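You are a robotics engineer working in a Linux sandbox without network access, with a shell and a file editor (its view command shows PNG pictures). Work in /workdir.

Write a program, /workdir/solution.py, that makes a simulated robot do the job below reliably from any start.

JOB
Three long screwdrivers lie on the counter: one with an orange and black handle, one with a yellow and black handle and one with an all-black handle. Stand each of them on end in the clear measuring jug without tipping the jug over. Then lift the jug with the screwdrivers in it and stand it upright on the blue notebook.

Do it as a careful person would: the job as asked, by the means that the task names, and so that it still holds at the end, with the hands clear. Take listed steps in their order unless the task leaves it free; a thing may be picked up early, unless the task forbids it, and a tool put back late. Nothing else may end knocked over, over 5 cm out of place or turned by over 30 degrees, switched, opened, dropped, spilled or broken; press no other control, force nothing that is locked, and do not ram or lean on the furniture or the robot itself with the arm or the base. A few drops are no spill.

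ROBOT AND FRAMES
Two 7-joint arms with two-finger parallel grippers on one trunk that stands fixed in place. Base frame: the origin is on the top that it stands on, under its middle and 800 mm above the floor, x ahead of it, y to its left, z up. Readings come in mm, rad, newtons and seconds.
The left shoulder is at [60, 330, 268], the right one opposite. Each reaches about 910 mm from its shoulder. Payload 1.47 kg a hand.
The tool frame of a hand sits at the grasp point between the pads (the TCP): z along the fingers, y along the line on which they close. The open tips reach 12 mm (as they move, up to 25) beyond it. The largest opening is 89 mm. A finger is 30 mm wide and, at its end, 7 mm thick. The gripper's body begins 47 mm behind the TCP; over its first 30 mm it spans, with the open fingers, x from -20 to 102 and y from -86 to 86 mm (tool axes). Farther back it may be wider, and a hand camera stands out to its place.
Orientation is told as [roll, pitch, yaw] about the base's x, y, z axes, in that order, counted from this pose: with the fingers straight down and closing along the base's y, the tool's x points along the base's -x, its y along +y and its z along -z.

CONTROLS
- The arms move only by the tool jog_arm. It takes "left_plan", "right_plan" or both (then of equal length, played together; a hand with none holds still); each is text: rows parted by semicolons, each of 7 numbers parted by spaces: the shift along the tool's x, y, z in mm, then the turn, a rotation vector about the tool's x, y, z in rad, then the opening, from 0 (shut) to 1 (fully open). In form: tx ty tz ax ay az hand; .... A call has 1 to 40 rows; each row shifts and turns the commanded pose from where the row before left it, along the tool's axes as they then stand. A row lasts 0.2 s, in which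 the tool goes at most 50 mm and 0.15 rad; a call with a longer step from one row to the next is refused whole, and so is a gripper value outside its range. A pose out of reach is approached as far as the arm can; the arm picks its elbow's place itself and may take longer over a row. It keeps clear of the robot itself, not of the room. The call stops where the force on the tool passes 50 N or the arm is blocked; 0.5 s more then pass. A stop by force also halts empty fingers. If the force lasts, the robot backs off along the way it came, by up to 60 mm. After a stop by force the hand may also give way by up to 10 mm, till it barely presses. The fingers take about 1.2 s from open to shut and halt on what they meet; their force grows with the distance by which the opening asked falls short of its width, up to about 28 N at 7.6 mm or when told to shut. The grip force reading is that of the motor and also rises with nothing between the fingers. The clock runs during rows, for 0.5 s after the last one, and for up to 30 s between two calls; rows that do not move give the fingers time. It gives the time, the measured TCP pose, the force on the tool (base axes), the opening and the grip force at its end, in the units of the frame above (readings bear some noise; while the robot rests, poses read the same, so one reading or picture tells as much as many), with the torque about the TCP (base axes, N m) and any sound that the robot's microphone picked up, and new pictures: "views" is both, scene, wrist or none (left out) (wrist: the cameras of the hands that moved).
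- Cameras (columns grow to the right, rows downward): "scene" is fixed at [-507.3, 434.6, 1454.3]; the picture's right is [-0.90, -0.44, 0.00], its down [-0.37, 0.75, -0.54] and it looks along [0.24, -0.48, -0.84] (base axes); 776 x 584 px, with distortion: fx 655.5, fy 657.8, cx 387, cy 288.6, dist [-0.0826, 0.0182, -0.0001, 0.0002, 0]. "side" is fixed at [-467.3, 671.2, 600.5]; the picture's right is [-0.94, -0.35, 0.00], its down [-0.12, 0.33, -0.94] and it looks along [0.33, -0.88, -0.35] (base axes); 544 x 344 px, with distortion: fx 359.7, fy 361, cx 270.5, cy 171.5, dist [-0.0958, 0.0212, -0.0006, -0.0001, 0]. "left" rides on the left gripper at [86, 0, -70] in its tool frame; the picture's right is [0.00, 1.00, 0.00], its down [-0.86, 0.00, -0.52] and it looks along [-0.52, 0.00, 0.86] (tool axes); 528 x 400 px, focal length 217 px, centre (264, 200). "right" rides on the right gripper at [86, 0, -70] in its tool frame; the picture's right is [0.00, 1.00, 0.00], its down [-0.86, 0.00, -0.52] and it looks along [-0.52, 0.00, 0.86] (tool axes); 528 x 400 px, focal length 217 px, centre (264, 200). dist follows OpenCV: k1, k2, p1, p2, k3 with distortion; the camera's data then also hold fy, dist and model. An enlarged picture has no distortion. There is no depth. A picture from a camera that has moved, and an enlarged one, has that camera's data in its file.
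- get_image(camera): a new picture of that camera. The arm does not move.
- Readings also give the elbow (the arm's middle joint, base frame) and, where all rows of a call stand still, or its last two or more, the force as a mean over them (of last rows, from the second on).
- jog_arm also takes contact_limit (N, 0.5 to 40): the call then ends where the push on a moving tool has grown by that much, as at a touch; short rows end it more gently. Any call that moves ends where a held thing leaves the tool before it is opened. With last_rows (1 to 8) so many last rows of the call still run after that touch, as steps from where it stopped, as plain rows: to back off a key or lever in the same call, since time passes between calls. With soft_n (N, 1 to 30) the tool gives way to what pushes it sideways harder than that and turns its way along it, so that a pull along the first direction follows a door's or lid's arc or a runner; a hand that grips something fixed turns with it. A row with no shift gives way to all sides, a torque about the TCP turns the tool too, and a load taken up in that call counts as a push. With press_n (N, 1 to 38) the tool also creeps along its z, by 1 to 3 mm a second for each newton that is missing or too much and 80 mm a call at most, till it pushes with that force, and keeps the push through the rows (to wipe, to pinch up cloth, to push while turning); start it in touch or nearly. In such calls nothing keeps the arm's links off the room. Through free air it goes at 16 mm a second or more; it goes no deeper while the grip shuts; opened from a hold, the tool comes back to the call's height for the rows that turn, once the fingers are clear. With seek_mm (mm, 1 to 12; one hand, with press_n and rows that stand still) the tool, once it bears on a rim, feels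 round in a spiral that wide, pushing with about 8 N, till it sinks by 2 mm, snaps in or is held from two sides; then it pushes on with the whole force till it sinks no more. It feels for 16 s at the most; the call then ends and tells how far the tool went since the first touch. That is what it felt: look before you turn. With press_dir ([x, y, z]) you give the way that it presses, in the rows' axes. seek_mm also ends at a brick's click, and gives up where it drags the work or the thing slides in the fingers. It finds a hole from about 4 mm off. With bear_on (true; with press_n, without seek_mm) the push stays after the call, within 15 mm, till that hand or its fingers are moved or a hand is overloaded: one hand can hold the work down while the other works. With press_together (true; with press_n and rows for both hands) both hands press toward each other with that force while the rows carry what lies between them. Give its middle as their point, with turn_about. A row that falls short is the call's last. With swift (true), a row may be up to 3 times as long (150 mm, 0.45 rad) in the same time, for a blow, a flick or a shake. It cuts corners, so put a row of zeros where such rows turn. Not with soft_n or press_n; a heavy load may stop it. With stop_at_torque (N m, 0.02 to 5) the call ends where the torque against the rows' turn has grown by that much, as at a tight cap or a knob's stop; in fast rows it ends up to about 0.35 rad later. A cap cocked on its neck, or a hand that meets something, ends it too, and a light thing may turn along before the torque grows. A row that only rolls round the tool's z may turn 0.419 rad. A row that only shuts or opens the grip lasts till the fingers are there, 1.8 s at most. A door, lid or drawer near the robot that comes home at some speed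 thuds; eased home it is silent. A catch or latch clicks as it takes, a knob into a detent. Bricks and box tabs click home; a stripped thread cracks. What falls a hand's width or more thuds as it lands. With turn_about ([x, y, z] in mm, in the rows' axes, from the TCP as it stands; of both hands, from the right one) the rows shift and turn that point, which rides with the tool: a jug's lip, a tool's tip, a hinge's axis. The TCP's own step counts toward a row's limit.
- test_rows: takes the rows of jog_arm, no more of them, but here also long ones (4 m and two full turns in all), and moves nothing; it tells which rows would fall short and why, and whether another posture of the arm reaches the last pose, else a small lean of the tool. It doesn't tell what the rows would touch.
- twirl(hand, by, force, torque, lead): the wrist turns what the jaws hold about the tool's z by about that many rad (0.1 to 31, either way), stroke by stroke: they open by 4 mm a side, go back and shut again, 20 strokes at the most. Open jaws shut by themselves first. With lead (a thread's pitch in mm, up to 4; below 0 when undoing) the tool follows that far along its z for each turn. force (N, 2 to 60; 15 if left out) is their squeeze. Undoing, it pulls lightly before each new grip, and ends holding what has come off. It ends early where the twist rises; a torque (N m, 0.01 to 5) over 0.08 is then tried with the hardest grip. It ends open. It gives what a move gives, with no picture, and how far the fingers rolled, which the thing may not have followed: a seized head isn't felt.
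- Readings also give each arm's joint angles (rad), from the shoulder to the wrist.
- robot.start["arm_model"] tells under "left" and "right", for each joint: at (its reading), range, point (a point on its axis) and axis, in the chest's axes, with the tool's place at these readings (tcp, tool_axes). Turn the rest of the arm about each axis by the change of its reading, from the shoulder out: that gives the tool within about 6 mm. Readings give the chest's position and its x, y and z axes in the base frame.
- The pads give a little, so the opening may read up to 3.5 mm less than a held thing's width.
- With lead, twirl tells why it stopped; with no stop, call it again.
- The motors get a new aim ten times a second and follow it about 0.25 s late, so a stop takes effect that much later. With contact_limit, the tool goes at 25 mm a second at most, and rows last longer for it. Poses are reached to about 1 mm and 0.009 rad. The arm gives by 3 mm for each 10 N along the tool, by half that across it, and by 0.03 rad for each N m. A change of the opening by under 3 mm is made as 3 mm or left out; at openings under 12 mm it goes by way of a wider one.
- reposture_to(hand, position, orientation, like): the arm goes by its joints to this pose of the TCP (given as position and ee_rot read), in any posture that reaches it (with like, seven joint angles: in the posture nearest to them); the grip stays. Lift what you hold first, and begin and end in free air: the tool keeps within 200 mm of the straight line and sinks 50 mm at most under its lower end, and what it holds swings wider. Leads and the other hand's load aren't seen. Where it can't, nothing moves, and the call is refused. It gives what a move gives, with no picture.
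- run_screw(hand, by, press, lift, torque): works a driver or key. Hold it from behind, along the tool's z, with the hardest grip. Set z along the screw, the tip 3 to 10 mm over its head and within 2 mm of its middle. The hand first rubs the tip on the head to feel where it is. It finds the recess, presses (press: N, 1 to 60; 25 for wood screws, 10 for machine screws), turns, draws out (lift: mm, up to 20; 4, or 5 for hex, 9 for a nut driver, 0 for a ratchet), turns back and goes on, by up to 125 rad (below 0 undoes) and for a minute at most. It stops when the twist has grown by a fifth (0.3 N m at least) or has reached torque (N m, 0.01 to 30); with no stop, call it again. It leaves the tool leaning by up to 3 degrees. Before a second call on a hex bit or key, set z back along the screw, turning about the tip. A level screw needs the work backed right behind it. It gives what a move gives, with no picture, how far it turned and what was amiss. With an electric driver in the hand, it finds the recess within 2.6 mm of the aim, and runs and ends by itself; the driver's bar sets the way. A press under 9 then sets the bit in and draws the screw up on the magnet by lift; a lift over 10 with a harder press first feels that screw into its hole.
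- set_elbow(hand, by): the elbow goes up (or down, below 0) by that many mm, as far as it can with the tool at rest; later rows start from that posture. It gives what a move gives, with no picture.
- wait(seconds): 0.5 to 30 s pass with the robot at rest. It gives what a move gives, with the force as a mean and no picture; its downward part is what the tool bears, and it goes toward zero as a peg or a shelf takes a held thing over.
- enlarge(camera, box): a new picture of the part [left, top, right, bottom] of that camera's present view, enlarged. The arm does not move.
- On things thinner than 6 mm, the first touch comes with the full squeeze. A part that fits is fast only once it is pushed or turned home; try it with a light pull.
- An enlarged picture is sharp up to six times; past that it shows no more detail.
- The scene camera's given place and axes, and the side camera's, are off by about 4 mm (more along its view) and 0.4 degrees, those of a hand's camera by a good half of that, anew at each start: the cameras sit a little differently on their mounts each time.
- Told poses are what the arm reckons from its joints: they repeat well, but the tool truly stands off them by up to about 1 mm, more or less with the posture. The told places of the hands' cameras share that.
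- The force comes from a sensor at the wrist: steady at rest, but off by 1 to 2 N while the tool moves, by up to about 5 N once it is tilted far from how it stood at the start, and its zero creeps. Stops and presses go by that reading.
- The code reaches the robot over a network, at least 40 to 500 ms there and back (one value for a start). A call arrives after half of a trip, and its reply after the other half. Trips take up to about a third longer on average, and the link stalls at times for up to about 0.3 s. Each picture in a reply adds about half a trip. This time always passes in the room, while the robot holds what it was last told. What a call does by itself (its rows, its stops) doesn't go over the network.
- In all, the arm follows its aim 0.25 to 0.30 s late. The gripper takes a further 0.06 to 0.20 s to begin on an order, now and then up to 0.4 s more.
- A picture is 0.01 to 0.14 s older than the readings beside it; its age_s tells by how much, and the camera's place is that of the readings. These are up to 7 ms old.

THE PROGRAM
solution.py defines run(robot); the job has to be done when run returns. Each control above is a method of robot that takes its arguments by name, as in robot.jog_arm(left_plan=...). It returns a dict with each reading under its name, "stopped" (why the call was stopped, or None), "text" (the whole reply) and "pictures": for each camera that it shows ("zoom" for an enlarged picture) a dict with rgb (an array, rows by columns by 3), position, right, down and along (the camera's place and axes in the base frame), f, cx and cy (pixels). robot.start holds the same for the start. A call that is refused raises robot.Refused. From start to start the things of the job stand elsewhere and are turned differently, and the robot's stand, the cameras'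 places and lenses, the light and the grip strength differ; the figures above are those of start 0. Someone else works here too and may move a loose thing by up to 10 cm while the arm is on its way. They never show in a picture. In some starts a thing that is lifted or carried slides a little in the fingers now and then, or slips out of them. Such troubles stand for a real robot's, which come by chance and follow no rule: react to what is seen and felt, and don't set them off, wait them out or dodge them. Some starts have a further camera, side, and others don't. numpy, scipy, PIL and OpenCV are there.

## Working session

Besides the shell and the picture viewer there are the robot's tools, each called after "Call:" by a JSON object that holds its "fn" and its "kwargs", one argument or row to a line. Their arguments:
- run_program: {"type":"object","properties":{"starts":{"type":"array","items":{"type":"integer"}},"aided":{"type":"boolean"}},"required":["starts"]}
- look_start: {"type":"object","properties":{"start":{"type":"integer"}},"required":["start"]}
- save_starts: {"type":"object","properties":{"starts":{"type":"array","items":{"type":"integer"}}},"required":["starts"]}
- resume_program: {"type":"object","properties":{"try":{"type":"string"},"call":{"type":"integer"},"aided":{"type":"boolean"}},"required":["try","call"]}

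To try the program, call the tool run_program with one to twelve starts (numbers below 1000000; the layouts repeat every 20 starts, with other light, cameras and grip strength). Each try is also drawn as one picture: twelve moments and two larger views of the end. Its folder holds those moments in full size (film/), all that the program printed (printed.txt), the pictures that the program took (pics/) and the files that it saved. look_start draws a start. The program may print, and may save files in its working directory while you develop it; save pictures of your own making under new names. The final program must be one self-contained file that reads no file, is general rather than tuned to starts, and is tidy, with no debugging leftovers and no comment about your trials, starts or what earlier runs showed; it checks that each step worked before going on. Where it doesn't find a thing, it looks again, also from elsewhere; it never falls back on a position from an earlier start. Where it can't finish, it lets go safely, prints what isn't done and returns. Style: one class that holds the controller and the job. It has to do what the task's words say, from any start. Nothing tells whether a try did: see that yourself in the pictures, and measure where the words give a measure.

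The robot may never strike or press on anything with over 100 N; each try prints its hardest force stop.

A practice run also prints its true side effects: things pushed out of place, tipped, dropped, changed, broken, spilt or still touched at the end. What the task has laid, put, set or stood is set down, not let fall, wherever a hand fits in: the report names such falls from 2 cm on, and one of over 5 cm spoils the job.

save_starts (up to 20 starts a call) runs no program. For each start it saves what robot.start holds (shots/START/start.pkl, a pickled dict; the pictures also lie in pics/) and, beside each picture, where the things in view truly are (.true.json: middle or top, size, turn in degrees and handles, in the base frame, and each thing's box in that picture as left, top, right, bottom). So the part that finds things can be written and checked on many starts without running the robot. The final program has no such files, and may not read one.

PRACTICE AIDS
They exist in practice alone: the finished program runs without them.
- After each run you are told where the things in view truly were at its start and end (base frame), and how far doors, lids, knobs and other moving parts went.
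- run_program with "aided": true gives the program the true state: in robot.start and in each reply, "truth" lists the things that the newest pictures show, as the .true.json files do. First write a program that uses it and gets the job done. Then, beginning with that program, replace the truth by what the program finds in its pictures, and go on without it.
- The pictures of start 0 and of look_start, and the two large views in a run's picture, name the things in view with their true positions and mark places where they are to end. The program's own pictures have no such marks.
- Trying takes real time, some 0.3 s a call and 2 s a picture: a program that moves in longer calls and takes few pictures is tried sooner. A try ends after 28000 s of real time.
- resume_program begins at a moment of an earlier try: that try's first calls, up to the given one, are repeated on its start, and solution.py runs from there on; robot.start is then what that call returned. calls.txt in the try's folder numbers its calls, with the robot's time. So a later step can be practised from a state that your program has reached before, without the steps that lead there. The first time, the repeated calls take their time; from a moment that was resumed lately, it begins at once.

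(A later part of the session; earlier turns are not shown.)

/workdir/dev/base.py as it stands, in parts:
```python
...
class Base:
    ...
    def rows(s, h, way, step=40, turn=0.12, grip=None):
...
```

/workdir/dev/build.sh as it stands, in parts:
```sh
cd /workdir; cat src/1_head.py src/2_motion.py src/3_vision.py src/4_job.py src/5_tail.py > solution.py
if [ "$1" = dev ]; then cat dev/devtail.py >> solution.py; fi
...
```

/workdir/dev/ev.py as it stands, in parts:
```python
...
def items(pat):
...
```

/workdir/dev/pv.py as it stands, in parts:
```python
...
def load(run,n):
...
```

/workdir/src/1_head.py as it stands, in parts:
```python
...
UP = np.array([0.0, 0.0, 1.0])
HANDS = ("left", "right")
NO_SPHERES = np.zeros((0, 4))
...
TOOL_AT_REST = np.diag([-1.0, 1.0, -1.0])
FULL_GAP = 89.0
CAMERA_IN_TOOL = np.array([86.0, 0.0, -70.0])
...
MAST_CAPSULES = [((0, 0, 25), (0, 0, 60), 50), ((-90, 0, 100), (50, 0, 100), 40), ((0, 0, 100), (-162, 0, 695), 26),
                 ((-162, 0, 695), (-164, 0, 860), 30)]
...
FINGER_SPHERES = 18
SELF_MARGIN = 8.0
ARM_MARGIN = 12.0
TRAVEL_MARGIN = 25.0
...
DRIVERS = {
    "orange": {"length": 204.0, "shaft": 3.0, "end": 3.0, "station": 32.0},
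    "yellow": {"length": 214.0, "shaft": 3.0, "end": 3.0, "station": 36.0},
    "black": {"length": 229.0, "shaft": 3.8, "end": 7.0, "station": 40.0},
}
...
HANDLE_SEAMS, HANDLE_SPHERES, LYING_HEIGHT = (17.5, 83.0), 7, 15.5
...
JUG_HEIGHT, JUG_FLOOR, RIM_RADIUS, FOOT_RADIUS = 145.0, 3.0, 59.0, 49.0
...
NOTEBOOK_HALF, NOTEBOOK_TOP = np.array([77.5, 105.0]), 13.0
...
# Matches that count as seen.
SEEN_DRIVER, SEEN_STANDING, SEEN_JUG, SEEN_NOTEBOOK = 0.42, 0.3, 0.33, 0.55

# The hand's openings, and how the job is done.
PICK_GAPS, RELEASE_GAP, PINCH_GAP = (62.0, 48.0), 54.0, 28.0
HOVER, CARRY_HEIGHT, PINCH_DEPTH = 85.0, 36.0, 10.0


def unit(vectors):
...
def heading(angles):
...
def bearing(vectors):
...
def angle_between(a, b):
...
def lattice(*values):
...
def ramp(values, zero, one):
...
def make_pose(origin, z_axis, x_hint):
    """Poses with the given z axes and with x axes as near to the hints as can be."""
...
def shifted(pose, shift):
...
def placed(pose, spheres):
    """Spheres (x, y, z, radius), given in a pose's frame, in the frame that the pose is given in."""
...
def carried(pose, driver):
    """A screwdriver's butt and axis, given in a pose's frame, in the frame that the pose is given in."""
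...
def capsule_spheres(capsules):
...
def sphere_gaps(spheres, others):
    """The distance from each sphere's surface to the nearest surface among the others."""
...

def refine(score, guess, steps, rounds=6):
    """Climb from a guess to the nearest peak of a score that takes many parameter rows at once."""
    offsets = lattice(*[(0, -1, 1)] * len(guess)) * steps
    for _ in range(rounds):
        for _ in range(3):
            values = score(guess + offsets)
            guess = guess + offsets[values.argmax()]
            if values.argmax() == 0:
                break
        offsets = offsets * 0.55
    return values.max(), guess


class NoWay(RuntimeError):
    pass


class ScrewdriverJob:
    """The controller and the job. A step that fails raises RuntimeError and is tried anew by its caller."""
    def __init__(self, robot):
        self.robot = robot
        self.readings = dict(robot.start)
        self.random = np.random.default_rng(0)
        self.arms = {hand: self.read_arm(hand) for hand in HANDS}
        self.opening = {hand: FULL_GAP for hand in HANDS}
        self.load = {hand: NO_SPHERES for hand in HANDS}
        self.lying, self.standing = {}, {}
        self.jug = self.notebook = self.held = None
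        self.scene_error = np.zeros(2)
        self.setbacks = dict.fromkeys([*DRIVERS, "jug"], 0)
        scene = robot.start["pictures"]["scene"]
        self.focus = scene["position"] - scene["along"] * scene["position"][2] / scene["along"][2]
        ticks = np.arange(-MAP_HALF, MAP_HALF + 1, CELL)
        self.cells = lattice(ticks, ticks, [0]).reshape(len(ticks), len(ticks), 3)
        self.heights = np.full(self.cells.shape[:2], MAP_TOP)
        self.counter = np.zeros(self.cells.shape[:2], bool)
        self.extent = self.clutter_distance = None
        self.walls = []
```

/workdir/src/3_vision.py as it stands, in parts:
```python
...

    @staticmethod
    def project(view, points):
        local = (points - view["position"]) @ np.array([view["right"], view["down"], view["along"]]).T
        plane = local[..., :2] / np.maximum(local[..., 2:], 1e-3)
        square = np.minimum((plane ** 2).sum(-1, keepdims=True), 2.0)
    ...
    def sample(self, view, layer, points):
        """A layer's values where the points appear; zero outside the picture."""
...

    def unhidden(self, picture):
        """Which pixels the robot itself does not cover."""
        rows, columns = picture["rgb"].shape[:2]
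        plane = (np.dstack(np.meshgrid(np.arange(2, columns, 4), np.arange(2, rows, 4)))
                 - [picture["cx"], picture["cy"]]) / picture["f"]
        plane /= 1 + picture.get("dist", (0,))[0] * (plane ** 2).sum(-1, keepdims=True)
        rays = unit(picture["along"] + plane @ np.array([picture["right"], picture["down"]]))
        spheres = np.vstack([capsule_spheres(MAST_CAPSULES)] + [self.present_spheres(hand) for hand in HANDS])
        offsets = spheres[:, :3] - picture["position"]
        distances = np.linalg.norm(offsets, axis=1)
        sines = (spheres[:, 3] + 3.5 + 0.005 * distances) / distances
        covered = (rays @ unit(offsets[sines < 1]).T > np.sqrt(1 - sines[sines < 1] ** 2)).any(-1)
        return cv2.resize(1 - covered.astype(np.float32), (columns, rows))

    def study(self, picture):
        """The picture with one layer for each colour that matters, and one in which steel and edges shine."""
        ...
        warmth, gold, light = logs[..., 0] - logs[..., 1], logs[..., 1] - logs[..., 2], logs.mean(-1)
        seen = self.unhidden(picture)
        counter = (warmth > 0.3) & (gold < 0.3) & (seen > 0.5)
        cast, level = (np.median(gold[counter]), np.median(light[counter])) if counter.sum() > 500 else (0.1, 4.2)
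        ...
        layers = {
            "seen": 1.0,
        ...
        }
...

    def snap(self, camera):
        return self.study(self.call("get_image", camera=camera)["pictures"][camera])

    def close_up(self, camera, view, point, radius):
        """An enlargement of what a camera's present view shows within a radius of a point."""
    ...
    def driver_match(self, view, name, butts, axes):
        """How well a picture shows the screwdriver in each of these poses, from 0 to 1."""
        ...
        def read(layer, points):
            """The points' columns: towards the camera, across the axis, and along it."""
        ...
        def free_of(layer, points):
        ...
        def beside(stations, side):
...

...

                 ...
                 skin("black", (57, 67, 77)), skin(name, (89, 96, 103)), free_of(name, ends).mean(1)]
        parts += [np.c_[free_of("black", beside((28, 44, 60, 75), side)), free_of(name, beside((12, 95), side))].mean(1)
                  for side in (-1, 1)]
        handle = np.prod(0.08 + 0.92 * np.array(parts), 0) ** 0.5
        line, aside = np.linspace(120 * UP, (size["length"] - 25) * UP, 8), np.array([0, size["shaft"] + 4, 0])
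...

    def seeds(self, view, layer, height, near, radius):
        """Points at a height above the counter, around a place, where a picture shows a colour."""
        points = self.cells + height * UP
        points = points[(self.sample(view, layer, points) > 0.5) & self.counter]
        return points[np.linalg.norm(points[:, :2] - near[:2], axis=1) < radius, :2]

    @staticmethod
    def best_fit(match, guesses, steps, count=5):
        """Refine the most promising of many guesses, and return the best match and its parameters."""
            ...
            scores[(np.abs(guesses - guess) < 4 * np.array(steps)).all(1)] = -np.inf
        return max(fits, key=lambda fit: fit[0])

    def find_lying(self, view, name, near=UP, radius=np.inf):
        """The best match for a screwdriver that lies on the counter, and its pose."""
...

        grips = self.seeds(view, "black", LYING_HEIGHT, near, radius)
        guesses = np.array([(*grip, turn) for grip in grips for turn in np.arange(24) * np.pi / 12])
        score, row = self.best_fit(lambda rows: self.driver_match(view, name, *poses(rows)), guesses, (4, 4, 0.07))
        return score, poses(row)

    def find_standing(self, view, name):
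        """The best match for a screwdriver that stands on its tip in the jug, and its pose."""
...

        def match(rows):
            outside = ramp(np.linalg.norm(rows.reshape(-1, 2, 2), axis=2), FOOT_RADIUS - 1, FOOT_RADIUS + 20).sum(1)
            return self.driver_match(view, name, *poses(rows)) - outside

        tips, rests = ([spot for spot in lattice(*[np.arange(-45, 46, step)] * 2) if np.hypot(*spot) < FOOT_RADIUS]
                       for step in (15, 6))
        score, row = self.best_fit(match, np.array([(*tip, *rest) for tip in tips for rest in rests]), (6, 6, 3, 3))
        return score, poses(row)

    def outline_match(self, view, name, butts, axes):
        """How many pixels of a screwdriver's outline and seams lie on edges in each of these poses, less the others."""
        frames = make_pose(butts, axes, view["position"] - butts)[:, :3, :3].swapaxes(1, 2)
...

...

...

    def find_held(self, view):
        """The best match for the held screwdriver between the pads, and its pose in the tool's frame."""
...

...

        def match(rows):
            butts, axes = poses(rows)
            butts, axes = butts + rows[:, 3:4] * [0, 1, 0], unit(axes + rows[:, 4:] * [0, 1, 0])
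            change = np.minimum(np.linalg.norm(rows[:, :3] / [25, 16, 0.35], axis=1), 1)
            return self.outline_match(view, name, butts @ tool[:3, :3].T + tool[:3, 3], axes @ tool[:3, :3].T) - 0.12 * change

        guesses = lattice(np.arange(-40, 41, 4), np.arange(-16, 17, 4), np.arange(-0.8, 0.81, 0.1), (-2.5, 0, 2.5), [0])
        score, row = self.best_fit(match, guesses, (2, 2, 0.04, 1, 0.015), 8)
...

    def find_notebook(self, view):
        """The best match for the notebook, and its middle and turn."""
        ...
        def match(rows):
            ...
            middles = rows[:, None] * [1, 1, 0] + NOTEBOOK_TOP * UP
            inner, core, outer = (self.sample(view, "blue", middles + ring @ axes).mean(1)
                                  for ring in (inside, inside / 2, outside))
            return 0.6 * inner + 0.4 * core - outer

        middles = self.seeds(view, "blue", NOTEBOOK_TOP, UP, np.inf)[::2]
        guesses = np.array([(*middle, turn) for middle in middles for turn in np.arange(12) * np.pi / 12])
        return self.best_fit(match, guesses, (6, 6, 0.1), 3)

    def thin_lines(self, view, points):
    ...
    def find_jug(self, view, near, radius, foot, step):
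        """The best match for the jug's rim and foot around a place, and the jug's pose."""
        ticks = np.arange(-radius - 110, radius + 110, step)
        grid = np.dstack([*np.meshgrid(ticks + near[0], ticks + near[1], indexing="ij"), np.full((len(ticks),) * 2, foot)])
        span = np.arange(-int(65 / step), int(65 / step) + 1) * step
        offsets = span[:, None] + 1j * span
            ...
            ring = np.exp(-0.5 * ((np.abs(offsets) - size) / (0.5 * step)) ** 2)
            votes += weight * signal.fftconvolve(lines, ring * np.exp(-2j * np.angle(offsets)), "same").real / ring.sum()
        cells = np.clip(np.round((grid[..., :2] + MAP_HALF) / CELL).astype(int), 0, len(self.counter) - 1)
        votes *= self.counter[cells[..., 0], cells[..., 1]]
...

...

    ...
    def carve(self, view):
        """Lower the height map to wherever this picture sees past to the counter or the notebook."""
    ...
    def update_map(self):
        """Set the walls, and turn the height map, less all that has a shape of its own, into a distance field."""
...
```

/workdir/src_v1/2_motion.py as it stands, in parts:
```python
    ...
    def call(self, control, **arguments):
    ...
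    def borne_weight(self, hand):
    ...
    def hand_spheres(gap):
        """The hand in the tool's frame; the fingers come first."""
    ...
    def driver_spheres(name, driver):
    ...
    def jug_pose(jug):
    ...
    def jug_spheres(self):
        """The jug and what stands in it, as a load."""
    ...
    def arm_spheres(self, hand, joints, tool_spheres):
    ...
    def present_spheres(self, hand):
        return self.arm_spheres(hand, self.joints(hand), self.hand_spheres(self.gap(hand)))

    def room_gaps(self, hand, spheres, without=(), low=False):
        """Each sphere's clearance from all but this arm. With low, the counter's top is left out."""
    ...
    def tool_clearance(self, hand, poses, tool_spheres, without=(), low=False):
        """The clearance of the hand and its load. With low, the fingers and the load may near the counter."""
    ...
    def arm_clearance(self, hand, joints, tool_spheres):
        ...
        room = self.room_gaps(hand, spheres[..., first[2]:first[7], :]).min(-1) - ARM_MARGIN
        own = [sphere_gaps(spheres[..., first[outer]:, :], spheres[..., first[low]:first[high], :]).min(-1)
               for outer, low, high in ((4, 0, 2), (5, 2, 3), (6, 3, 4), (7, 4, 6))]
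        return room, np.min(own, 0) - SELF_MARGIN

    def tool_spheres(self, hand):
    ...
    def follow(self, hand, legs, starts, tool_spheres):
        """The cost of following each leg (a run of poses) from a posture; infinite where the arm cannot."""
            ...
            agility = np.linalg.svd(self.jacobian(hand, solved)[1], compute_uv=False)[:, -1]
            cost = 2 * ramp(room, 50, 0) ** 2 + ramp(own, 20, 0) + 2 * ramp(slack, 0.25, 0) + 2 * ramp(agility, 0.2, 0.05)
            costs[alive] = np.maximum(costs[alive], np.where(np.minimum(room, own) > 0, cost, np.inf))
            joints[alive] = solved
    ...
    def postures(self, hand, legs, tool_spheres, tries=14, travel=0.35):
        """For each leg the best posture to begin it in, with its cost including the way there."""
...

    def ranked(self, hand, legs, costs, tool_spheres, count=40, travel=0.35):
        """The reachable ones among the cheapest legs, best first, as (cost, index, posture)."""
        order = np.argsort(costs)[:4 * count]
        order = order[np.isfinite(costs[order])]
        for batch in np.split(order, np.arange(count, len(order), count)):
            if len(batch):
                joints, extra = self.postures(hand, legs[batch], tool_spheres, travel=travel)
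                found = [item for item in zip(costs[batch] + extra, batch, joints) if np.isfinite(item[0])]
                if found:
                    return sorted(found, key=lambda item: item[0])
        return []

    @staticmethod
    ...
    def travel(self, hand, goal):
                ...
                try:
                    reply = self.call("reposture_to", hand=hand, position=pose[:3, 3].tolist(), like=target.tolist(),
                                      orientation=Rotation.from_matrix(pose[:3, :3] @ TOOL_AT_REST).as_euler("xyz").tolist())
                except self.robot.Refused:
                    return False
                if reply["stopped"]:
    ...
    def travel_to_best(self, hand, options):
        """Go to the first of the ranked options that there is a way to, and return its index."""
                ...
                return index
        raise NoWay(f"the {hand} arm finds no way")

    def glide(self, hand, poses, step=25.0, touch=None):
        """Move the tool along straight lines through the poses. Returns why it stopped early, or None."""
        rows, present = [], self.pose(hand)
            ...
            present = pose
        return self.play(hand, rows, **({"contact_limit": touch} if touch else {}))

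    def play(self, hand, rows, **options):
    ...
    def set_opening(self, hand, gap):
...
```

```bash
cd /workdir; rm -rf src_v2; cp -r src src_v2; python - <<'E'
import re
def sub(path, pairs):
    s=open(path).read()
    for a,b in pairs:
        assert s.count(a)==1,(path,a,s.count(a))
        s=s.replace(a,b)
    open(path,'w').write(s)
sub('src/1_head.py',[
("SELF_MARGIN = 8.0\n","""# Parts of one arm that must stay apart: (from this link outwards, from the links in this range, by this much).
SELF_MARGINS = ((4, 0, 2, 8.0), (6, 0, 2, 30.0), (5, 2, 3, 25.0), (6, 3, 4, 8.0), (7, 4, 6, 8.0))
"""),
("SEEN_DRIVER, SEEN_STANDING, SEEN_JUG, SEEN_NOTEBOOK = 0.42, 0.3, 0.33, 0.55",
 "SEEN_LYING, SEEN_STANDING, SEEN_HELD, SEEN_JUG, GLIMPSED_JUG, SEEN_NOTEBOOK = 0.42, 0.35, 0.6, 0.33, 0.25, 0.55"),
("(62.0, 48.0), 54.0, 28.0","(62.0, 48.0), 60.0, 28.0"),
("HOVER, CARRY_HEIGHT, PINCH_DEPTH = 85.0, 36.0, 10.0\n","HOVER, CARRY_HEIGHT, PINCH_DEPTH = 85.0, 38.0, 10.0\nMOST_SETBACKS = 9\n"),
("class NoWay(RuntimeError):\n    pass\n\n\n",""),
("def refine(","def best_of(fits):\n    return max(fits, key=lambda fit: fit[0])\n\n\ndef refine("),
("""        self.setbacks = dict.fromkeys([*DRIVERS, "jug"], 0)
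""","""        self.setbacks = dict.fromkeys([*DRIVERS, "jug"], 0)
        self.variety = 0.0
        self.finished = False
"""),
])
sub('src/2_motion.py',[
("""        return self.arm_spheres(hand, self.joints(hand), self.hand_spheres(self.gap(hand)))
""","""        return self.arm_spheres(hand, self.joints(hand), self.tool_spheres(hand))
"""),
("""        own = [sphere_gaps(spheres[..., first[outer]:, :], spheres[..., first[low]:first[high], :]).min(-1)
               for outer, low, high in ((4, 0, 2), (5, 2, 3), (6, 3, 4), (7, 4, 6))]
        return room, np.min(own, 0) - SELF_MARGIN
""","""        own = [sphere_gaps(spheres[..., first[outer]:, :], spheres[..., first[low]:first[high], :]).min(-1) - margin
               for outer, low, high, margin in SELF_MARGINS]
        return room, np.min(own, 0)
"""),
("""            cost = 2 * ramp(room, 50, 0) ** 2 + ramp(own, 20, 0) + 2 * ramp(slack, 0.25, 0) + 2 * ramp(agility, 0.2, 0.05)
""","""            cost = 2 * (ramp(room, 50, 0) ** 2 + ramp(slack, 0.25, 0) + ramp(agility, 0.2, 0.05)) + ramp(own, 20, 0)
"""),
("""        order = np.argsort(costs)[:4 * count]
        order = order[np.isfinite(costs[order])]
        for batch in np.split(order, np.arange(count, len(order), count)):
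            if len(batch):
                joints, extra = self.postures(hand, legs[batch], tool_spheres, travel=travel)
                found = [item for item in zip(costs[batch] + extra, batch, joints) if np.isfinite(item[0])]
                if found:
                    return sorted(found, key=lambda item: item[0])
        return []
""","""        costs = costs + self.variety * self.random.random(len(costs))
        order, found = np.argsort(costs)[:min(batches * 40, np.isfinite(costs).sum())], []
        for first in range(0, len(order), 40):
            batch = order[first:first + 40]
            if len(found) > 3 and found[0][0] < costs[batch[0]] + 1.2:
                break
            joints, extra = self.postures(hand, legs[batch], tool_spheres, travel=travel)
            found += [item for item in zip(costs[batch] + extra, batch, joints) if np.isfinite(item[0])]
            found.sort(key=lambda item: item[0])
        return found
"""),
("def ranked(self, hand, legs, costs, tool_spheres, count=40, travel=0.35):","def ranked(self, hand, legs, costs, tool_spheres, batches=10, travel=0.35):"),
("""                try:
                    reply = self.call("reposture_to", hand=hand, position=pose[:3, 3].tolist(), like=target.tolist(),
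                                      orientation=Rotation.from_matrix(pose[:3, :3] @ TOOL_AT_REST).as_euler("xyz").tolist())
""","""                angles = Rotation.from_matrix(pose[:3, :3] @ TOOL_AT_REST).as_euler("xyz")
                try:
                    reply = self.call("reposture_to", hand=hand, position=pose[:3, 3].tolist(),
                                      orientation=angles.tolist(), like=target.tolist())
"""),
("""        raise NoWay(f"the {hand} arm finds no way")""","""        raise RuntimeError(f"the {hand} arm finds no way")"""),
('''"""Move the tool along straight lines through the poses. Returns why it stopped early, or None."""''',
 '''"""Move the tool along straight lines through the poses, or until a touch. Returns whether it arrived."""'''),
("""        return self.play(hand, rows, **({"contact_limit": touch} if touch else {}))
""","""        stopped = self.play(hand, rows, **({"contact_limit": touch} if touch else {}))
        return not stopped and np.linalg.norm(self.pose(hand)[:3, 3] - present[:3, 3]) < 5

    def lower(self, hand, depth, touch):
        \"\"\"Lower the hand, at most by a depth, until its load rests on something. Returns whether it does.\"\"\"
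        goal, weight = shifted(self.pose(hand), -depth * UP), self.borne_weight(hand)
        for _ in range(5):
            height = self.pose(hand)[2, 3]
            if self.glide(hand, [goal], step=1.8, touch=touch):
                return False
            if height - self.pose(hand)[2, 3] < 2 or self.borne_weight(hand) < weight - 0.7:
                break
        return True
"""),
])
sub('src/3_vision.py',[
('''    def unhidden(self, picture):
        """Which pixels the robot itself does not cover."""
''','''    @staticmethod
    def uncovered(picture, spheres):
        """Which pixels the spheres do not cover."""
'''),
("""        spheres = np.vstack([capsule_spheres(MAST_CAPSULES)] + [self.present_spheres(hand) for hand in HANDS])
""",""),
("""        seen = self.unhidden(picture)
""","""        seen = self.uncovered(picture, np.vstack([capsule_spheres(MAST_CAPSULES), *map(self.present_spheres, HANDS)]))
"""),
("""    def snap(self, camera):
""","""    def apart_from(self, view, drivers):
        \"\"\"A view in which the handles of these screwdrivers count as hidden.\"\"\"
        handles = [self.driver_spheres(*item)[:HANDLE_SPHERES] for item in drivers.items()]
        seen = self.uncovered(view, np.vstack([NO_SPHERES] + handles))
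        return {**view, **{layer: view[layer] * seen for layer in ("seen", *DRIVERS)}}

    def snap(self, camera):
"""),
("""        parts += [np.c_[free_of("black", beside((28, 44, 60, 75), side)), free_of(name, beside((12, 95), side))].mean(1)
                  for side in (-1, 1)]
""","""        for side in (-1, 1):
            grip, rest = beside((28, 44, 60, 75), side), beside((12, 95), side)
            parts.append(np.c_[free_of("black", grip), free_of(name, rest)].mean(1))
"""),
('''    def seeds(self, view, layer, height, near, radius):
        """Points at a height above the counter, around a place, where a picture shows a colour."""
        points = self.cells + height * UP
        points = points[(self.sample(view, layer, points) > 0.5) & self.counter]
        return points[np.linalg.norm(points[:, :2] - near[:2], axis=1) < radius, :2]
''','''    def seeds(self, view, layer, height):
        """Places at a height above the counter where a picture shows a colour."""
        return self.cells[(self.sample(view, layer, self.cells + height * UP) > 0.5) & self.counter, :2]
'''),
("        return max(fits, key=lambda fit: fit[0])\n","        return best_of(fits)\n"),
("def find_lying(self, view, name, near=UP, radius=np.inf):","def find_lying(self, view, name):"),
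("""        grips = self.seeds(view, "black", LYING_HEIGHT, near, radius)
        guesses = np.array([(*grip, turn) for grip in grips for turn in np.arange(24) * np.pi / 12])
        score, row = self.best_fit(lambda rows: self.driver_match(view, name, *poses(rows)), guesses, (4, 4, 0.07))
""","""        def match(rows):
            away = np.linalg.norm(rows[:, :2] - self.place_of(name)[:2], axis=1) if name in self.lying else 0.0
            return self.driver_match(view, name, *poses(rows)) - 0.12 * ramp(away, 120, 300)

        grips = self.seeds(view, "black", LYING_HEIGHT)
        guesses = np.array([(*grip, turn) for grip in grips for turn in np.arange(24) * np.pi / 12])
        score, row = self.best_fit(match, guesses, (4, 4, 0.07))
"""),
('''"""How many pixels of a screwdriver's outline and seams lie on edges in each of these poses, less the others."""''',
 '''"""How much more of a screwdriver's outline and seams lies on edges than off them, in each of these poses."""'''),
("""            butts, axes = butts + rows[:, 3:4] * [0, 1, 0], unit(axes + rows[:, 4:] * [0, 1, 0])
""","""            butts = (butts + rows[:, 3:4] * [0, 1, 0]) @ tool[:3, :3].T + tool[:3, 3]
            axes = unit(axes + rows[:, 4:] * [0, 1, 0]) @ tool[:3, :3].T
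"""),
("self.outline_match(view, name, butts @ tool[:3, :3].T + tool[:3, 3], axes @ tool[:3, :3].T) - 0.12 * change","self.outline_match(view, name, butts, axes) - 0.12 * change"),
("np.arange(-40, 41, 4), np.arange(-16, 17, 4), np.arange(-0.8, 0.81, 0.1), (-2.5, 0, 2.5), [0])","np.r_[-40:41:4], np.r_[-16:17:4], np.r_[-0.8:0.81:0.1], (-2.5, 0, 2.5), [0])"),
("""            inner, core, outer = (self.sample(view, "blue", middles + ring @ axes).mean(1)
                                  for ring in (inside, inside / 2, outside))
            return 0.6 * inner + 0.4 * core - outer

        middles = self.seeds(view, "blue", NOTEBOOK_TOP, UP, np.inf)[::2]
""","""            inner, core, outer = (self.sample(view, "blue", middles + ring @ axes).mean(1)
                                  / (0.4 + 0.6 * self.sample(view, "seen", middles + ring @ axes).mean(1))
                                  for ring in (inside, inside / 2, outside))
            away = 0.0 if self.notebook is None else np.linalg.norm(rows[:, :2] - self.notebook[:2], axis=1)
            return 0.6 * inner + 0.4 * core - outer - 0.08 * ramp(away, 10, 25)

        middles = self.seeds(view, "blue", NOTEBOOK_TOP)[::2]
"""),
("""        grid = np.dstack([*np.meshgrid(ticks + near[0], ticks + near[1], indexing="ij"), np.full((len(ticks),) * 2, foot)])
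""","""        grid = np.insert(np.dstack(np.meshgrid(ticks + near[0], ticks + near[1], indexing="ij")), 2, foot, -1)
"""),
("""            votes += weight * signal.fftconvolve(lines, ring * np.exp(-2j * np.angle(offsets)), "same").real / ring.sum()
""","""            ring = ring * np.exp(-2j * np.angle(offsets)) / ring.sum()
            votes += weight * signal.fftconvolve(lines, ring, "same").real
"""),
])
E
cat > src/4_job.py <<'E'


    # ------------------------------------------------------------------ looking

    def place_of(self, thing):
        if thing in self.lying:
            return self.lying[thing][0] + 70 * self.lying[thing][1]
        known = {"jug": self.jug, "notebook": self.notebook}.get(thing)
        return None if known is None else np.r_[known[:2], 0]

    def is_held(self, name):
        return self.held is not None and self.held[1] == name

    def on_notebook(self, place, margin):
        """Whether a place lies over the notebook, at least a margin from its edges."""
        if self.notebook is None:
            return False
        axes = heading(self.notebook[2] + np.array([0, np.pi / 2]))[:, :2]
        return bool((np.abs(axes @ (place[:2] - self.notebook[:2])) < NOTEBOOK_HALF - margin).all())

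    def spot_jug(self, view, near, radius, step):
        """The best match for the jug on the counter or on the notebook, and its pose."""
        feet = (0.0, NOTEBOOK_TOP) if self.on_notebook(near, -radius) else (0.0,)
        fits = [self.find_jug(view, near, radius, foot, step) for foot in feet]
        score, jug = best_of(fits)
        return score, fits[-1 if self.on_notebook(jug, -20) else 0][1]

    def set_jug(self, jug, turn=True):
        """Take a new pose for the jug, with or without its turn; what stands in it goes along."""
        if self.jug is not None:
            jug = jug if turn else np.r_[jug[:2], self.jug[2], jug[3]]
            change = self.jug_pose(jug) @ np.linalg.inv(self.jug_pose(self.jug))
            self.standing = {name: carried(change, driver) for name, driver in self.standing.items()}
        self.jug = jug

    def survey(self, views):
        """Note where the things are in these pictures, and update the map. Returns what a hand's camera saw."""
        for view in views:
            self.carve(view)
        if self.extent is None:
            raise RuntimeError("the counter is not in sight")
        seen = set()

        def is_news(thing, place, close):
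            """A hand's camera always counts, the far one only for what it shows in a new place."""
            if thing in seen:
                return False
            seen.update([thing] if close else [])
            return close or self.place_of(thing) is None or np.linalg.norm((place - self.place_of(thing))[:2]) > 28

        for view in views:
            close, view = "dist" not in view, self.apart_from(view, self.standing)
            for name in DRIVERS:
                if name not in self.standing and not self.is_held(name):
                    score, driver = self.find_lying(view, name)
                    if score > SEEN_LYING and is_news(name, driver[0] + 70 * driver[1], close):
                        self.lying[name] = driver
            score, notebook = self.find_notebook(view)
            if score > SEEN_NOTEBOOK and is_news("notebook", notebook, close):
                self.notebook = notebook
            score, jug = self.spot_jug(view, self.extent.mean(0), np.ptp(self.extent, axis=0).max() / 2, 2.0)
            if score > SEEN_JUG and is_news("jug", jug[:3], close):
                if self.jug is None or np.linalg.norm(jug[:2] - self.jug[:2]) > 12:
                    self.set_jug(jug, turn=False)
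        self.update_map()
        return seen

    def look_at(self, hand, point, distance, aslant=False):
        """Hold the hand's camera over a point, if asked from some side, and take a picture."""
        leans, sides, turns = lattice((0.3, 0.6) if aslant else (0, 0.3, 0.6), *[np.arange(8) * np.pi / 4] * 2).T
        sights = unit(leans[:, None] * heading(sides) - UP)
        camera = make_pose(CAMERA_IN_TOOL, [-0.25, 0.55 if self.held else 0, 1], [1, 0, 0])
        poses = make_pose(point - distance * sights, sights, heading(turns + sides / 8)) @ np.linalg.inv(camera)
        spheres = self.tool_spheres(hand)
        clearance = self.tool_clearance(hand, poses, spheres)
        costs = np.where(clearance > 15, 3 * leans + ramp(clearance, 50, 15), np.inf)
        costs += self.random.random(len(costs)) * (1.5 if aslant else 0.8)
        self.travel_to_best(hand, self.ranked(hand, poses[:, None], costs, spheres))
        return self.snap(hand)

    def search_spots(self):
        """Places on the counter to look at, from the middle of the work outwards."""
        spots = self.cells[::22, ::22][self.counter[::22, ::22]]
        return list(spots[np.argsort(np.linalg.norm(spots - self.focus, axis=1))])

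    def inspect(self, hand, thing):
        """Look at a thing from above until it is seen well. If it is not where it was, search for it."""
        spots, misses = self.search_spots(), 0
        for _ in range(12):
            believed = self.place_of(thing)
            searching = believed is None or misses > 1
            place = (spots.pop(0) if spots else self.focus) if searching else believed
            try:
                view = self.look_at(hand, place, 400 if thing == "jug" or searching else 330, aslant=misses == 1)
            except RuntimeError:
                misses += 1
                continue
            seen = self.survey([view, self.snap("scene")])
            now = self.place_of(thing)
            if thing in seen and np.linalg.norm((now - place)[:2]) < 120:
                return view
            turned_up = now is not None and (believed is None or np.linalg.norm(now - believed) > 25)
            misses = 0 if thing in seen or turned_up else misses + 1
        self.lying.pop(thing, None)
        raise RuntimeError(f"no view shows the {thing} {'screwdriver ' * (thing in DRIVERS)}well")

    def inspect_jug(self, hand):
        """Measure the jug from above, and note which screwdrivers stand in it and how."""
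        sought, found = [name for name in DRIVERS if name not in self.lying and not self.is_held(name)], {}
        for attempt in range(3):
            view = self.look_at(hand, self.place_of("jug"), 400, aslant=True) if attempt else self.inspect(hand, "jug")
            zoom = self.close_up(hand, view, self.place_of("jug") + JUG_HEIGHT * UP, 135)
            score, jug = self.spot_jug(zoom, self.jug, 25, 1.0)
            if score > SEEN_JUG:
                self.set_jug(jug)
            for name in (name for name in sought if name not in found):
                match, driver = self.find_standing(self.apart_from(zoom, found), name)
                if match > SEEN_STANDING:
                    found[name] = self.standing[name] = driver
                    self.lying.pop(name, None)
            if score > SEEN_JUG and len(found) == len(self.standing):
                break
        for name in set(self.standing) - set(found):
            views = [self.apart_from(picture, self.standing) for picture in (view, self.snap("scene"))]
            match, driver = best_of([self.find_lying(picture, name) for picture in views])
            if match > SEEN_LYING:
                self.lying[name] = driver
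                del self.standing[name]
        score, jug = self.jug_in_scene(30)
        if score > SEEN_JUG:
            self.scene_error = jug[:2] - self.jug[:2]
        self.update_map()

    def jug_in_scene(self, radius):
        scene = self.robot.start["pictures"]["scene"]
        view = self.close_up("scene", scene, self.place_of("jug") + 80 * UP, radius + 120)
        return self.spot_jug(view, self.jug, radius, 1.5)

    def check_jug_in_place(self, hand=None):
        """Raise if the far camera, or that of the given hand, shows the jug somewhere else."""
        score, jug = self.spot_jug(self.snap(hand), self.jug, 120, 1.5) if hand else (0.0, None)
        if score < SEEN_JUG:
            score, jug = self.jug_in_scene(120)
            jug[:2] -= self.scene_error
        if score > GLIMPSED_JUG and np.linalg.norm(jug[:2] - self.jug[:2]) > 11:
            self.set_jug(jug, turn=False)
            raise RuntimeError("the jug has moved")

    # ------------------------------------------------------------------ choosing and parking a hand

    def take_hand(self, things, choice):
        """Choose a hand for the things, on an odd choice the farther one, and move the other out of the way."""
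        places = np.array([place for place in map(self.place_of, things) if place is not None] or [self.focus])
        reach = {hand: np.linalg.norm((places - self.arms[hand]["shoulder"])[:, :2], axis=1) for hand in HANDS}
        nearer, farther = sorted(HANDS, key=lambda hand: reach[hand].max())
        hand, other = (farther, nearer) if choice % 2 and reach[farther][0] < 750 else (nearer, farther)
        self.park(other)
        self.set_opening(hand, FULL_GAP)
        return hand

    def park(self, hand):
        shoulder, other = self.arms[hand]["shoulder"], self.arms[HANDS[hand == "left"]]["shoulder"]
        busy = [self.place_of(thing) for thing in (*DRIVERS, "jug", "notebook")] + [self.focus, other]
        busy = np.array([place[:2] for place in busy if place is not None])

        def room(poses):
            return np.linalg.norm(poses[..., None, :2, 3] - busy, axis=-1).min(-1)

        sides, turns = lattice(np.arange(16) * np.pi / 8, np.arange(4) * np.pi / 2).T
        poses = make_pose(shoulder + 300 * heading(sides) + 130 * UP, -UP, heading(sides + turns))
        spheres = self.tool_spheres(hand)
        wanted = min(room(poses).max(), 600)
        if room(self.pose(hand)) < wanted - 120:
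            costs = np.where(self.tool_clearance(hand, poses, spheres) > 60, 4 * ramp(room(poses), wanted, 0), np.inf)
            self.travel_to_best(hand, self.ranked(hand, poses[:, None], costs, spheres))

    # ------------------------------------------------------------------ taking a screwdriver

    def grasps(self, hand, name, view):
        """Ways to take a lying screwdriver: legs (from above down to it), their costs and the hand's openings."""
        butt, axis = self.lying[name]
        across, near_butt = np.cross(UP, axis), DRIVERS[name]["station"]
        slants, stations, flips, gaps, draws = lattice(
            np.radians((42, 52, 62, 72, 81, 90, 105, 120)), near_butt + np.array([-7, 0, 7, 22, 36]),
            (1, -1), PICK_GAPS, (0, 50, -50)).T
        middles = butt + stations[:, None] * axis
        sweep = lattice(np.r_[-21:22:3], np.r_[-42:-19:3, 21:43:3]) @ np.array([axis, across])
        cable = self.sample(view, "shine", middles[:, None] * [1, 1, 0] + 4 * UP + sweep).max(1) > 0.5
        heights = np.where(cable, 9.0, 4.0) + 24 * np.sin(slants) + 15 * np.abs(np.cos(slants))
        pointing = np.cos(slants)[:, None] * axis - np.sin(slants)[:, None] * UP
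        poses = make_pose(middles - pointing * ((heights - LYING_HEIGHT) / np.sin(slants))[:, None], pointing,
                          flips[:, None] * axis)
        lifts = HOVER * UP - draws[:, None] * axis
        legs = np.stack([shifted(poses, lifts * share) for share in (1, 0.6, 0.3, 0)], 1)
        clearance = np.zeros(len(legs))
        for gap in PICK_GAPS:
            spheres = self.hand_spheres(gap)
            clearance[gaps == gap] = self.tool_clearance(hand, legs[gaps == gap], spheres, (name,), True).min(1)
        rises = np.insert(lifts[:, None, None] * np.linspace(0.2, 1, 6)[:, None, None], 3, 0, -1)
        snag = self.room_gaps(hand, self.driver_spheres(name, self.lying[name]) + rises, (name,), True).min((1, 2))
        costs = (2 * np.abs(slants - np.radians(66)) + np.abs(stations - near_butt) / 20 + np.abs(draws) / 100
                 + 0.6 * (flips < 0) + 0.6 * cable + 0.7 * (gaps < PICK_GAPS[0])
                 + 2 * ramp(clearance, 20, 0) + 3 * ramp(snag, 10, -10))
        return legs, np.where(clearance > 2, costs, np.inf), gaps

    def pick_up(self, hand, name):
        legs, costs, gaps = self.grasps(hand, name, self.inspect(hand, name))
        options = self.ranked(hand, legs, costs, self.hand_spheres(PICK_GAPS[0]), batches=20, travel=0.2)
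        for rank, (_, index, _) in enumerate(options[:8]):
            if self.insertions(hand, name, carried(np.linalg.inv(legs[index, -1]), self.lying[name]), 2)[1]:
                options.insert(0, options.pop(rank))
                break
        index = self.travel_to_best(hand, options)
        driver = carried(np.linalg.inv(legs[index, -1]), self.lying[name])
        self.set_opening(hand, gaps[index])
        leg = shifted(legs[index], self.fine_aim(hand, name))
        try:
            if not (self.glide(hand, leg[:2]) and self.glide(hand, leg[-1:], step=4, touch=5)):
                if np.linalg.norm(self.pose(hand)[:3, 3] - leg[-1, :3, 3]) > 16:
                    raise RuntimeError(f"the hand meets something at the {name} screwdriver")
                self.glide(hand, [shifted(self.pose(hand), 2 * UP)])
            self.set_opening(hand, 0.0)
            if not self.is_gripping(hand):
                self.set_opening(hand, gaps[index])
                raise RuntimeError(f"the {name} screwdriver is not between the fingers")
            del self.lying[name]
            self.hold(hand, name, driver)
        finally:
            self.glide(hand, leg[:1], step=12)

    def fine_aim(self, hand, name):
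        """The small sideways shift that brings the hand over a lying screwdriver. Raises if that has moved."""
        butt, axis = self.lying[name]
        view, across = self.snap(hand), np.cross(UP, axis)
        score, found = self.find_lying(view, name)
        change = found[0] + 50 * found[1] - butt - 50 * axis
        if score > 0.25 and abs(change @ across) < 10 and abs(change @ axis) < 22 and found[1] @ axis > 0.97:
            return (change @ across) * across
        if score > SEEN_LYING:
            self.lying[name] = found
        elif self.sample(view, "seen", butt + np.r_[10:101:10][:, None] * axis).mean() < 0.8:
            return np.zeros(3)
        raise RuntimeError(f"the {name} screwdriver has moved")

    def is_gripping(self, hand):
        return 22 < self.gap(hand) < 38

    def hold(self, hand, name, driver):
        self.held, self.load[hand] = (hand, name, driver), self.driver_spheres(name, driver)

    def let_go(self, hand, gap):
        self.held, self.load[hand] = None, NO_SPHERES
        self.set_opening(hand, gap)

    def check_grip(self):
        hand, name, _ = self.held
        if not self.is_gripping(hand):
            self.let_go(hand, RELEASE_GAP)
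            raise RuntimeError(f"the {name} screwdriver has slipped out")

    def has_slid(self):
        """Look at the held screwdriver, and note its new pose if it has slid in the fingers."""
        self.check_grip()
        hand, name, (butt, axis) = self.held
        score, found = self.find_held(self.snap(hand))
        change = found[0] - butt + DRIVERS[name]["length"] * (found[1] - axis)
        if score > SEEN_HELD and (np.linalg.norm(change) > 28 or abs(change @ axis) > 12):
            self.hold(hand, name, found)
            return True
        return False

    def lay_down(self):
        """Lay the held screwdriver on a free part of the counter, well away from the arm's base."""
        self.has_slid()
        hand, name, held = self.held
        spots = self.cells[::5, ::5][self.counter[::5, ::5]]
        reach = np.linalg.norm((spots - self.arms[hand]["shoulder"])[:, :2], axis=1)
        spots = spots[(reach > 220) & (reach < 560) & [not self.on_notebook(spot, -120) for spot in spots]]
        room = np.minimum(self.room_gaps(hand, np.insert(spots + 20 * UP, 3, 0, -1), low=True),
                          np.minimum(spots[:, :2] - self.extent[0], self.extent[1] - spots[:, :2]).min(1))
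        spots = spots[np.argsort(np.linalg.norm(spots - self.focus, axis=1) / 10 - np.minimum(room, 170))[:16]]
        index, turns = lattice(range(len(spots)), np.arange(12) * np.pi / 6).T
        in_hand = make_pose(held[0] + 70 * held[1], held[1], UP)
        poses = make_pose(spots[index.astype(int)] + LYING_HEIGHT * UP, heading(turns), -UP) @ np.linalg.inv(in_hand)
        legs = np.stack([shifted(poses, height * UP) for height in (HOVER, 30, 0)], 1)
        spheres = np.vstack([self.hand_spheres(PICK_GAPS[0]), self.load[hand]])
        clearance = self.tool_clearance(hand, legs, spheres, low=True).min(1)
        costs = np.where(clearance > 10, index / 10 + 2 * ramp(clearance, 50, 10), np.inf)
        leg = legs[self.travel_to_best(hand, self.ranked(hand, legs, costs, spheres))]
        self.glide(hand, leg[:2], step=15, touch=4)
        self.lower(hand, self.pose(hand)[2, 3] - leg[2, 2, 3] + 4, 2)
        self.lying[name] = carried(self.pose(hand), held)
        self.let_go(hand, PICK_GAPS[0])
        self.glide(hand, leg[:1])

    # ------------------------------------------------------------------ standing it in the jug

    def crowding(self, sides):
        """The cost of letting one more handle lean on these sides of the rim, a part of which must stay free."""
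        taken = [bearing(butt - self.place_of("jug")) for butt, _ in self.standing.values()]
        pinches = self.jug[2] + np.radians(np.r_[40:131:10, -130:-39:10])
        free = np.min([angle_between(pinches, side) for side in np.broadcast_arrays(sides[:, None], *taken)], 0).max(1)
        wanted = np.radians((150, 125, 90)[len(taken)])
        return (4 * ramp(free, wanted, wanted - 0.8) + ramp(angle_between(sides, self.jug[2] + np.pi), 0.7, 0.3)
                + sum(3 * ramp(angle_between(sides, side), 1.4, 0.7) for side in taken))

    def insertions(self, hand, name, held, batches=10):
        """Ways to stand a held screwdriver in the jug: legs (straight down to the floor), and their ranking."""
        circle, foot = np.arange(24) * np.pi / 12, self.jug_pose(self.jug)[:3, 3]
        sides, offsets, leans, spins = lattice(circle, (-8, 1, 10), (22, 32), circle).T
        outward = heading(sides)
        tips = foot + JUG_FLOOR * UP + offsets[:, None] * outward
        axes = unit(tips - (foot + JUG_HEIGHT * UP + leans[:, None] * outward))
        in_hand = make_pose(held[0] + DRIVERS[name]["length"] * held[1], held[1], UP)
        poses = make_pose(tips, axes, heading(sides + spins)) @ np.linalg.inv(in_hand)
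        reaching = angle_between(sides + spins, bearing(foot - self.arms[hand]["shoulder"]))
        fingers = self.tool_clearance(hand, poses, self.hand_spheres(RELEASE_GAP))
        costs = (self.crowding(sides) + 0.4 * np.abs(np.sin(spins)) + (10 - offsets) / 25 + (32 - leans) / 20
                 + 1.5 * ramp(reaching, 0.7, 2.5) + 3 * ramp(fingers, 14, 0) + 0.2 * self.random.random(len(poses)))
        keep = np.argsort(np.where(fingers > 1, costs, np.inf))[:min(600, (fingers > 1).sum())]
        if not len(keep):
            return None, []
        poses, costs = poses[keep], costs[keep]
        top = max([JUG_HEIGHT] + [butt[2] - foot[2] for butt, _ in self.standing.values()]) + 25
        legs = np.stack([shifted(poses, height * UP) for height in np.linspace(top, 0, 7)], 1)
        handle, shaft = np.split(self.driver_spheres(name, held), [HANDLE_SPHERES])
        spheres = np.vstack([self.hand_spheres(34), handle])
        leaving = self.tool_clearance(hand, self.way_out(poses), self.hand_spheres(RELEASE_GAP))
        clearance = np.minimum(self.tool_clearance(hand, legs, spheres).min(1), leaving.min(0))
        brushing = self.room_gaps(hand, placed(legs, shaft), low=True).min((1, 2))
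        costs += 2 * ramp(clearance, 10, 0) + 2 * ramp(brushing, 6, -8)
        costs[clearance < 1] = np.inf
        return legs, self.ranked(hand, legs, costs, np.vstack([spheres, shaft]), batches, 0.2)

    @staticmethod
    def way_out(pose):
        """The poses through which the open hand leaves a standing screwdriver."""
        steps = ((2, 0), (12, 45), (60, 70))
        return np.array([shifted(pose, rise * UP - back * pose[..., :3, 2]) for rise, back in steps])

    def stand_in_jug(self):
        self.has_slid()
        hand, name, held = self.held
        legs, options = self.insertions(hand, name, held)
        if not options:
            self.lay_down()
            raise RuntimeError(f"the {name} screwdriver has to be taken anew")
        leg = legs[self.travel_to_best(hand, options)]
        if self.has_slid():
            raise RuntimeError(f"the {name} screwdriver has slid in the fingers")
        self.check_jug_in_place()
        try:
            nearly = self.glide(hand, [leg[0], shifted(leg[-1], 35 * UP)], step=8, touch=4)
            landed = nearly and self.lower(hand, 35 + 18, 1.5)
            self.check_grip()
            if not landed:
                raise RuntimeError(f"the {name} screwdriver does not land on the jug's floor")
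            self.check_jug_in_place()
        except RuntimeError:
            self.glide(hand, leg[:1], step=10)
            raise
        self.standing[name] = carried(self.pose(hand), held)
        self.let_go(hand, RELEASE_GAP)
        self.glide(hand, self.way_out(self.pose(hand)), step=10)
        self.inspect_jug(hand)
        if name not in self.standing:
            raise RuntimeError(f"the {name} screwdriver has not stayed in the jug")

    # ------------------------------------------------------------------ the jug

    def pinches(self, hand):
        """Ways to pinch the jug's wall: legs (above the rim, on it) and their costs."""
        sides, tilts, flips = lattice(np.arange(36) * np.pi / 18, (0, -0.3, 0.3, -0.55, 0.55), (1, -1)).T
        outward, foot = heading(sides), self.jug_pose(self.jug)[:3, 3]
        along_rim, up_wall = np.cross(UP, outward), unit(UP + outward * (RIM_RADIUS - FOOT_RADIUS) / JUG_HEIGHT)
        pointing = np.sin(tilts)[:, None] * along_rim - np.cos(tilts)[:, None] * up_wall
        poses = make_pose(foot + (RIM_RADIUS - 1) * outward + JUG_HEIGHT * UP - PINCH_DEPTH * up_wall
                          - pointing * 8 * np.abs(tilts)[:, None], pointing, flips[:, None] * along_rim)
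        ways = np.stack([shifted(poses, height * up_wall) for height in (0, 20, 45, 70)], 1)
        clearance = self.tool_clearance(hand, ways, self.hand_spheres(PINCH_GAP)).min(1)
        weights = sum((butt + 70 * axis - foot) / 5 for butt, axis in self.standing.values())
        from_handle = np.degrees(angle_between(sides, self.jug[2]))
        costs = (2 * np.abs(tilts) + 4 * ramp(clearance, 9, 0) + np.abs(along_rim @ weights) / 10
                 + 2 * ramp(from_handle, 45, 30) + 4 * ramp(from_handle, 125, 155))
        return ways[:, [3, 0]], np.where(clearance > 1, costs, np.inf)

    def carries(self, hand, pinch):
        """Ways to carry the jug from a pinch to the notebook: legs (lifted, ..., set down) and their costs."""
        start = self.jug_pose(self.jug)
        turns, along, across, bows = lattice(np.radians(np.r_[-150:151:30]), (-12, 0, 12), (-30, 0, 30),
                                             (0, -130, 130)).T
        middles = (np.r_[self.notebook[:2], NOTEBOOK_TOP] + along[:, None] * heading(self.notebook[2])
                   + across[:, None] * heading(self.notebook[2] + np.pi / 2))
        way = (middles - start[:3, 3]) * [1, 1, 0]
        bends = bows[:, None] * np.cross(UP, unit(way))
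        jugs = [make_pose([*self.jug[:2], CARRY_HEIGHT] + share * way + np.sin(share * np.pi) * bends, UP,
                          heading(self.jug[2] + share * turns)) for share in np.linspace(0, 1, 7)]
        jugs.append(make_pose(middles, UP, heading(self.jug[2] + turns)))
        legs = np.stack(jugs, 1) @ np.linalg.inv(start) @ pinch
        spheres = np.vstack([self.hand_spheres(PINCH_GAP), placed(np.linalg.inv(pinch), self.jug_spheres())])
        clearance = self.tool_clearance(hand, legs, spheres, ("jug",), True)
        clearance = clearance[:, 1:].min(1) - np.minimum(clearance[:, 0] - 8, 0)
        costs = (0.5 * np.abs(turns) + np.abs(along) / 12 + np.abs(across) / 40 + np.abs(bows) / 100
                 + 3 * ramp(clearance, 30, 0))
        return legs, np.where(clearance > 4, costs, np.inf)

    def move_jug(self, hand):
        ways, pinch_costs = self.pinches(hand)
        legs, costs = [], []
        for index in np.argsort(pinch_costs)[:min(40, np.isfinite(pinch_costs).sum())]:
            carries, carry_costs = self.carries(hand, ways[index, 1])
            for best in np.argsort(carry_costs)[:20]:
                legs.append([*ways[index], *carries[best], shifted(carries[best, -1], 70 * UP)])
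                costs.append(pinch_costs[index] + carry_costs[best])
        self.set_opening(hand, PINCH_GAP)
        options = self.ranked(hand, np.array(legs), np.array(costs), self.hand_spheres(PINCH_GAP), 20, 0.2)
        leg = legs[self.travel_to_best(hand, options)]
        self.check_jug_in_place(hand)
        way_up = np.linalg.inv(leg[1]) @ leg[0]
        try:
            if not self.glide(hand, leg[:2], step=5, touch=2.5):
                raise RuntimeError("the fingers meet the jug's rim")
            self.carry_jug(hand, leg[2:-2])
        finally:
            self.set_opening(hand, PINCH_GAP)
            self.glide(hand, [self.pose(hand) @ way_up], step=10)

    def carry_jug(self, hand, way):
        """Shut the fingers on the wall, carry the jug over the notebook, and stand it down wherever the way ends."""
        in_hand = np.linalg.inv(self.pose(hand)) @ self.jug_pose(self.jug)
        empty = self.borne_weight(hand)

        def note_jug():
            pose = self.pose(hand) @ in_hand
            self.set_jug(np.array([*pose[:2, 3], bearing(pose[:3, 0]), pose[2, 3]]))

        self.set_opening(hand, 0.0)
        try:
            if not self.glide(hand, way[:1], step=5) or self.borne_weight(hand) - empty < 2.0:
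                raise RuntimeError("the jug does not come up")
            for _ in range(3):
                if not self.glide(hand, way[1:], step=12):
                    raise RuntimeError("the jug has slipped or met something")
                note_jug()
                if not self.notebook_has_moved(hand):
                    break
                legs, costs = self.carries(hand, self.pose(hand))
                costs += self.follow(hand, legs, np.tile(self.joints(hand), (len(legs), 1)), self.tool_spheres(hand))
                if np.isinf(costs.min()):
                    raise RuntimeError("the notebook has moved out of reach")
                way = legs[costs.argmin(), :-1]
        finally:
            weight = self.borne_weight(hand) - empty
            if weight > 1.0:
                self.lower(hand, (self.pose(hand) @ in_hand)[2, 3] + 4, weight)
            note_jug()
            self.set_jug(np.r_[self.jug[:3], NOTEBOOK_TOP * self.on_notebook(self.jug, 0)])

    def notebook_has_moved(self, hand):
        """Look for the notebook under the carried jug, and note its new place if it has one."""
        for camera in (hand, "scene"):
            score, notebook = self.find_notebook(self.apart_from(self.snap(camera), self.standing))
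            if score > SEEN_NOTEBOOK:
                moved = np.linalg.norm(notebook[:2] - self.notebook[:2]) > 25
                self.notebook = notebook if moved else self.notebook
                return moved
        return False

    # ------------------------------------------------------------------ the job

    def jug_is_placed(self):
        return self.jug is not None and self.on_notebook(self.jug, FOOT_RADIUS)

    def next_task(self):
        """The next screwdriver (first those that gave least trouble, then those nearest the jug), or the jug."""
        def order(name):
            place, jug = self.place_of(name), self.place_of("jug")
            return self.setbacks[name] // 2, np.inf if place is None or jug is None else np.linalg.norm(place - jug)

        waiting = [name for name in DRIVERS if name not in self.standing]
        return self.held[1] if self.held else min(waiting, key=order, default="jug")

    def handle_driver(self, name):
        if self.held and not self.is_gripping(self.held[0]):
            self.let_go(self.held[0], RELEASE_GAP)
        if self.held and self.setbacks[name] % 3 == 0:
            self.lay_down()
        if self.held:
            self.inspect_jug(self.held[0])
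        else:
            hand = self.take_hand((name, "jug"), self.setbacks[name] // 2)
            if not self.standing or name not in self.lying:
                self.inspect_jug(hand)
            if name in self.standing:
                return
            self.pick_up(hand, name)
        self.stand_in_jug()

    def handle_jug(self):
        hand = self.take_hand(("jug", "notebook"), self.setbacks["jug"] // 2)
        self.inspect(hand, "notebook")
        self.inspect_jug(hand)
        if len(self.standing) == len(DRIVERS) and not self.jug_is_placed():
            self.move_jug(hand)
            self.set_opening(hand, FULL_GAP)
            self.inspect_jug(hand)
        self.finished = len(self.standing) == len(DRIVERS) and self.jug_is_placed()
        if not self.finished:
            raise RuntimeError("the jug with all three screwdrivers is not seen on the notebook")

    def attempt(self, step, *arguments):
        """Run a step, and tell whether it went through."""
        try:
            step(*arguments)
        except (RuntimeError, self.robot.Refused) as trouble:
            print(f"Setback: {trouble}.")
            return False
        return True

    def run(self):
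        pictures = self.robot.start["pictures"]
        in_sight = self.attempt(self.survey, [self.study(pictures[camera]) for camera in (*HANDS, "scene")])
        while in_sight and not self.finished and max(self.setbacks.values()) < MOST_SETBACKS:
            task = self.next_task()
            self.variety = min(0.4 * self.setbacks[task], 2.0)
            if not (self.attempt(self.handle_jug) if task == "jug" else self.attempt(self.handle_driver, task)):
                self.setbacks[task] += 1
        for _ in range(3):
            if self.held:
                self.attempt(self.lay_down)
        for name in DRIVERS:
            if name not in self.standing:
                print(f"Not done: the {name} screwdriver does not stand in the jug.")
        print("Done." if self.finished else "Not done: the filled jug has not been seen standing on the notebook.")
E
sed -i '1d' src/4_job.py; tail -c 200 src/3_vision.py | od -c | tail -3; bash dev/build.sh; awk 'length>120{print FILENAME": "FNR": "length}' src/*.py; python -m pyflakes solution.py 2>&1 | head; python - <<'E'
import re
s=open('/workdir/solution.py').read()
print([n for n in ('SEEN_DRIVER','NoWay','unhidden','SELF_MARGIN\\b','count=') if re.search(n,s)])
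E
```

```text
0000260   e   d   t   (   f   r   e   e   )       -       0   .   7   )
0000300       *       C   E   L   L  \n
0000310
1377 solution.py
python3.13: No module named pyflakes
['count=']
```

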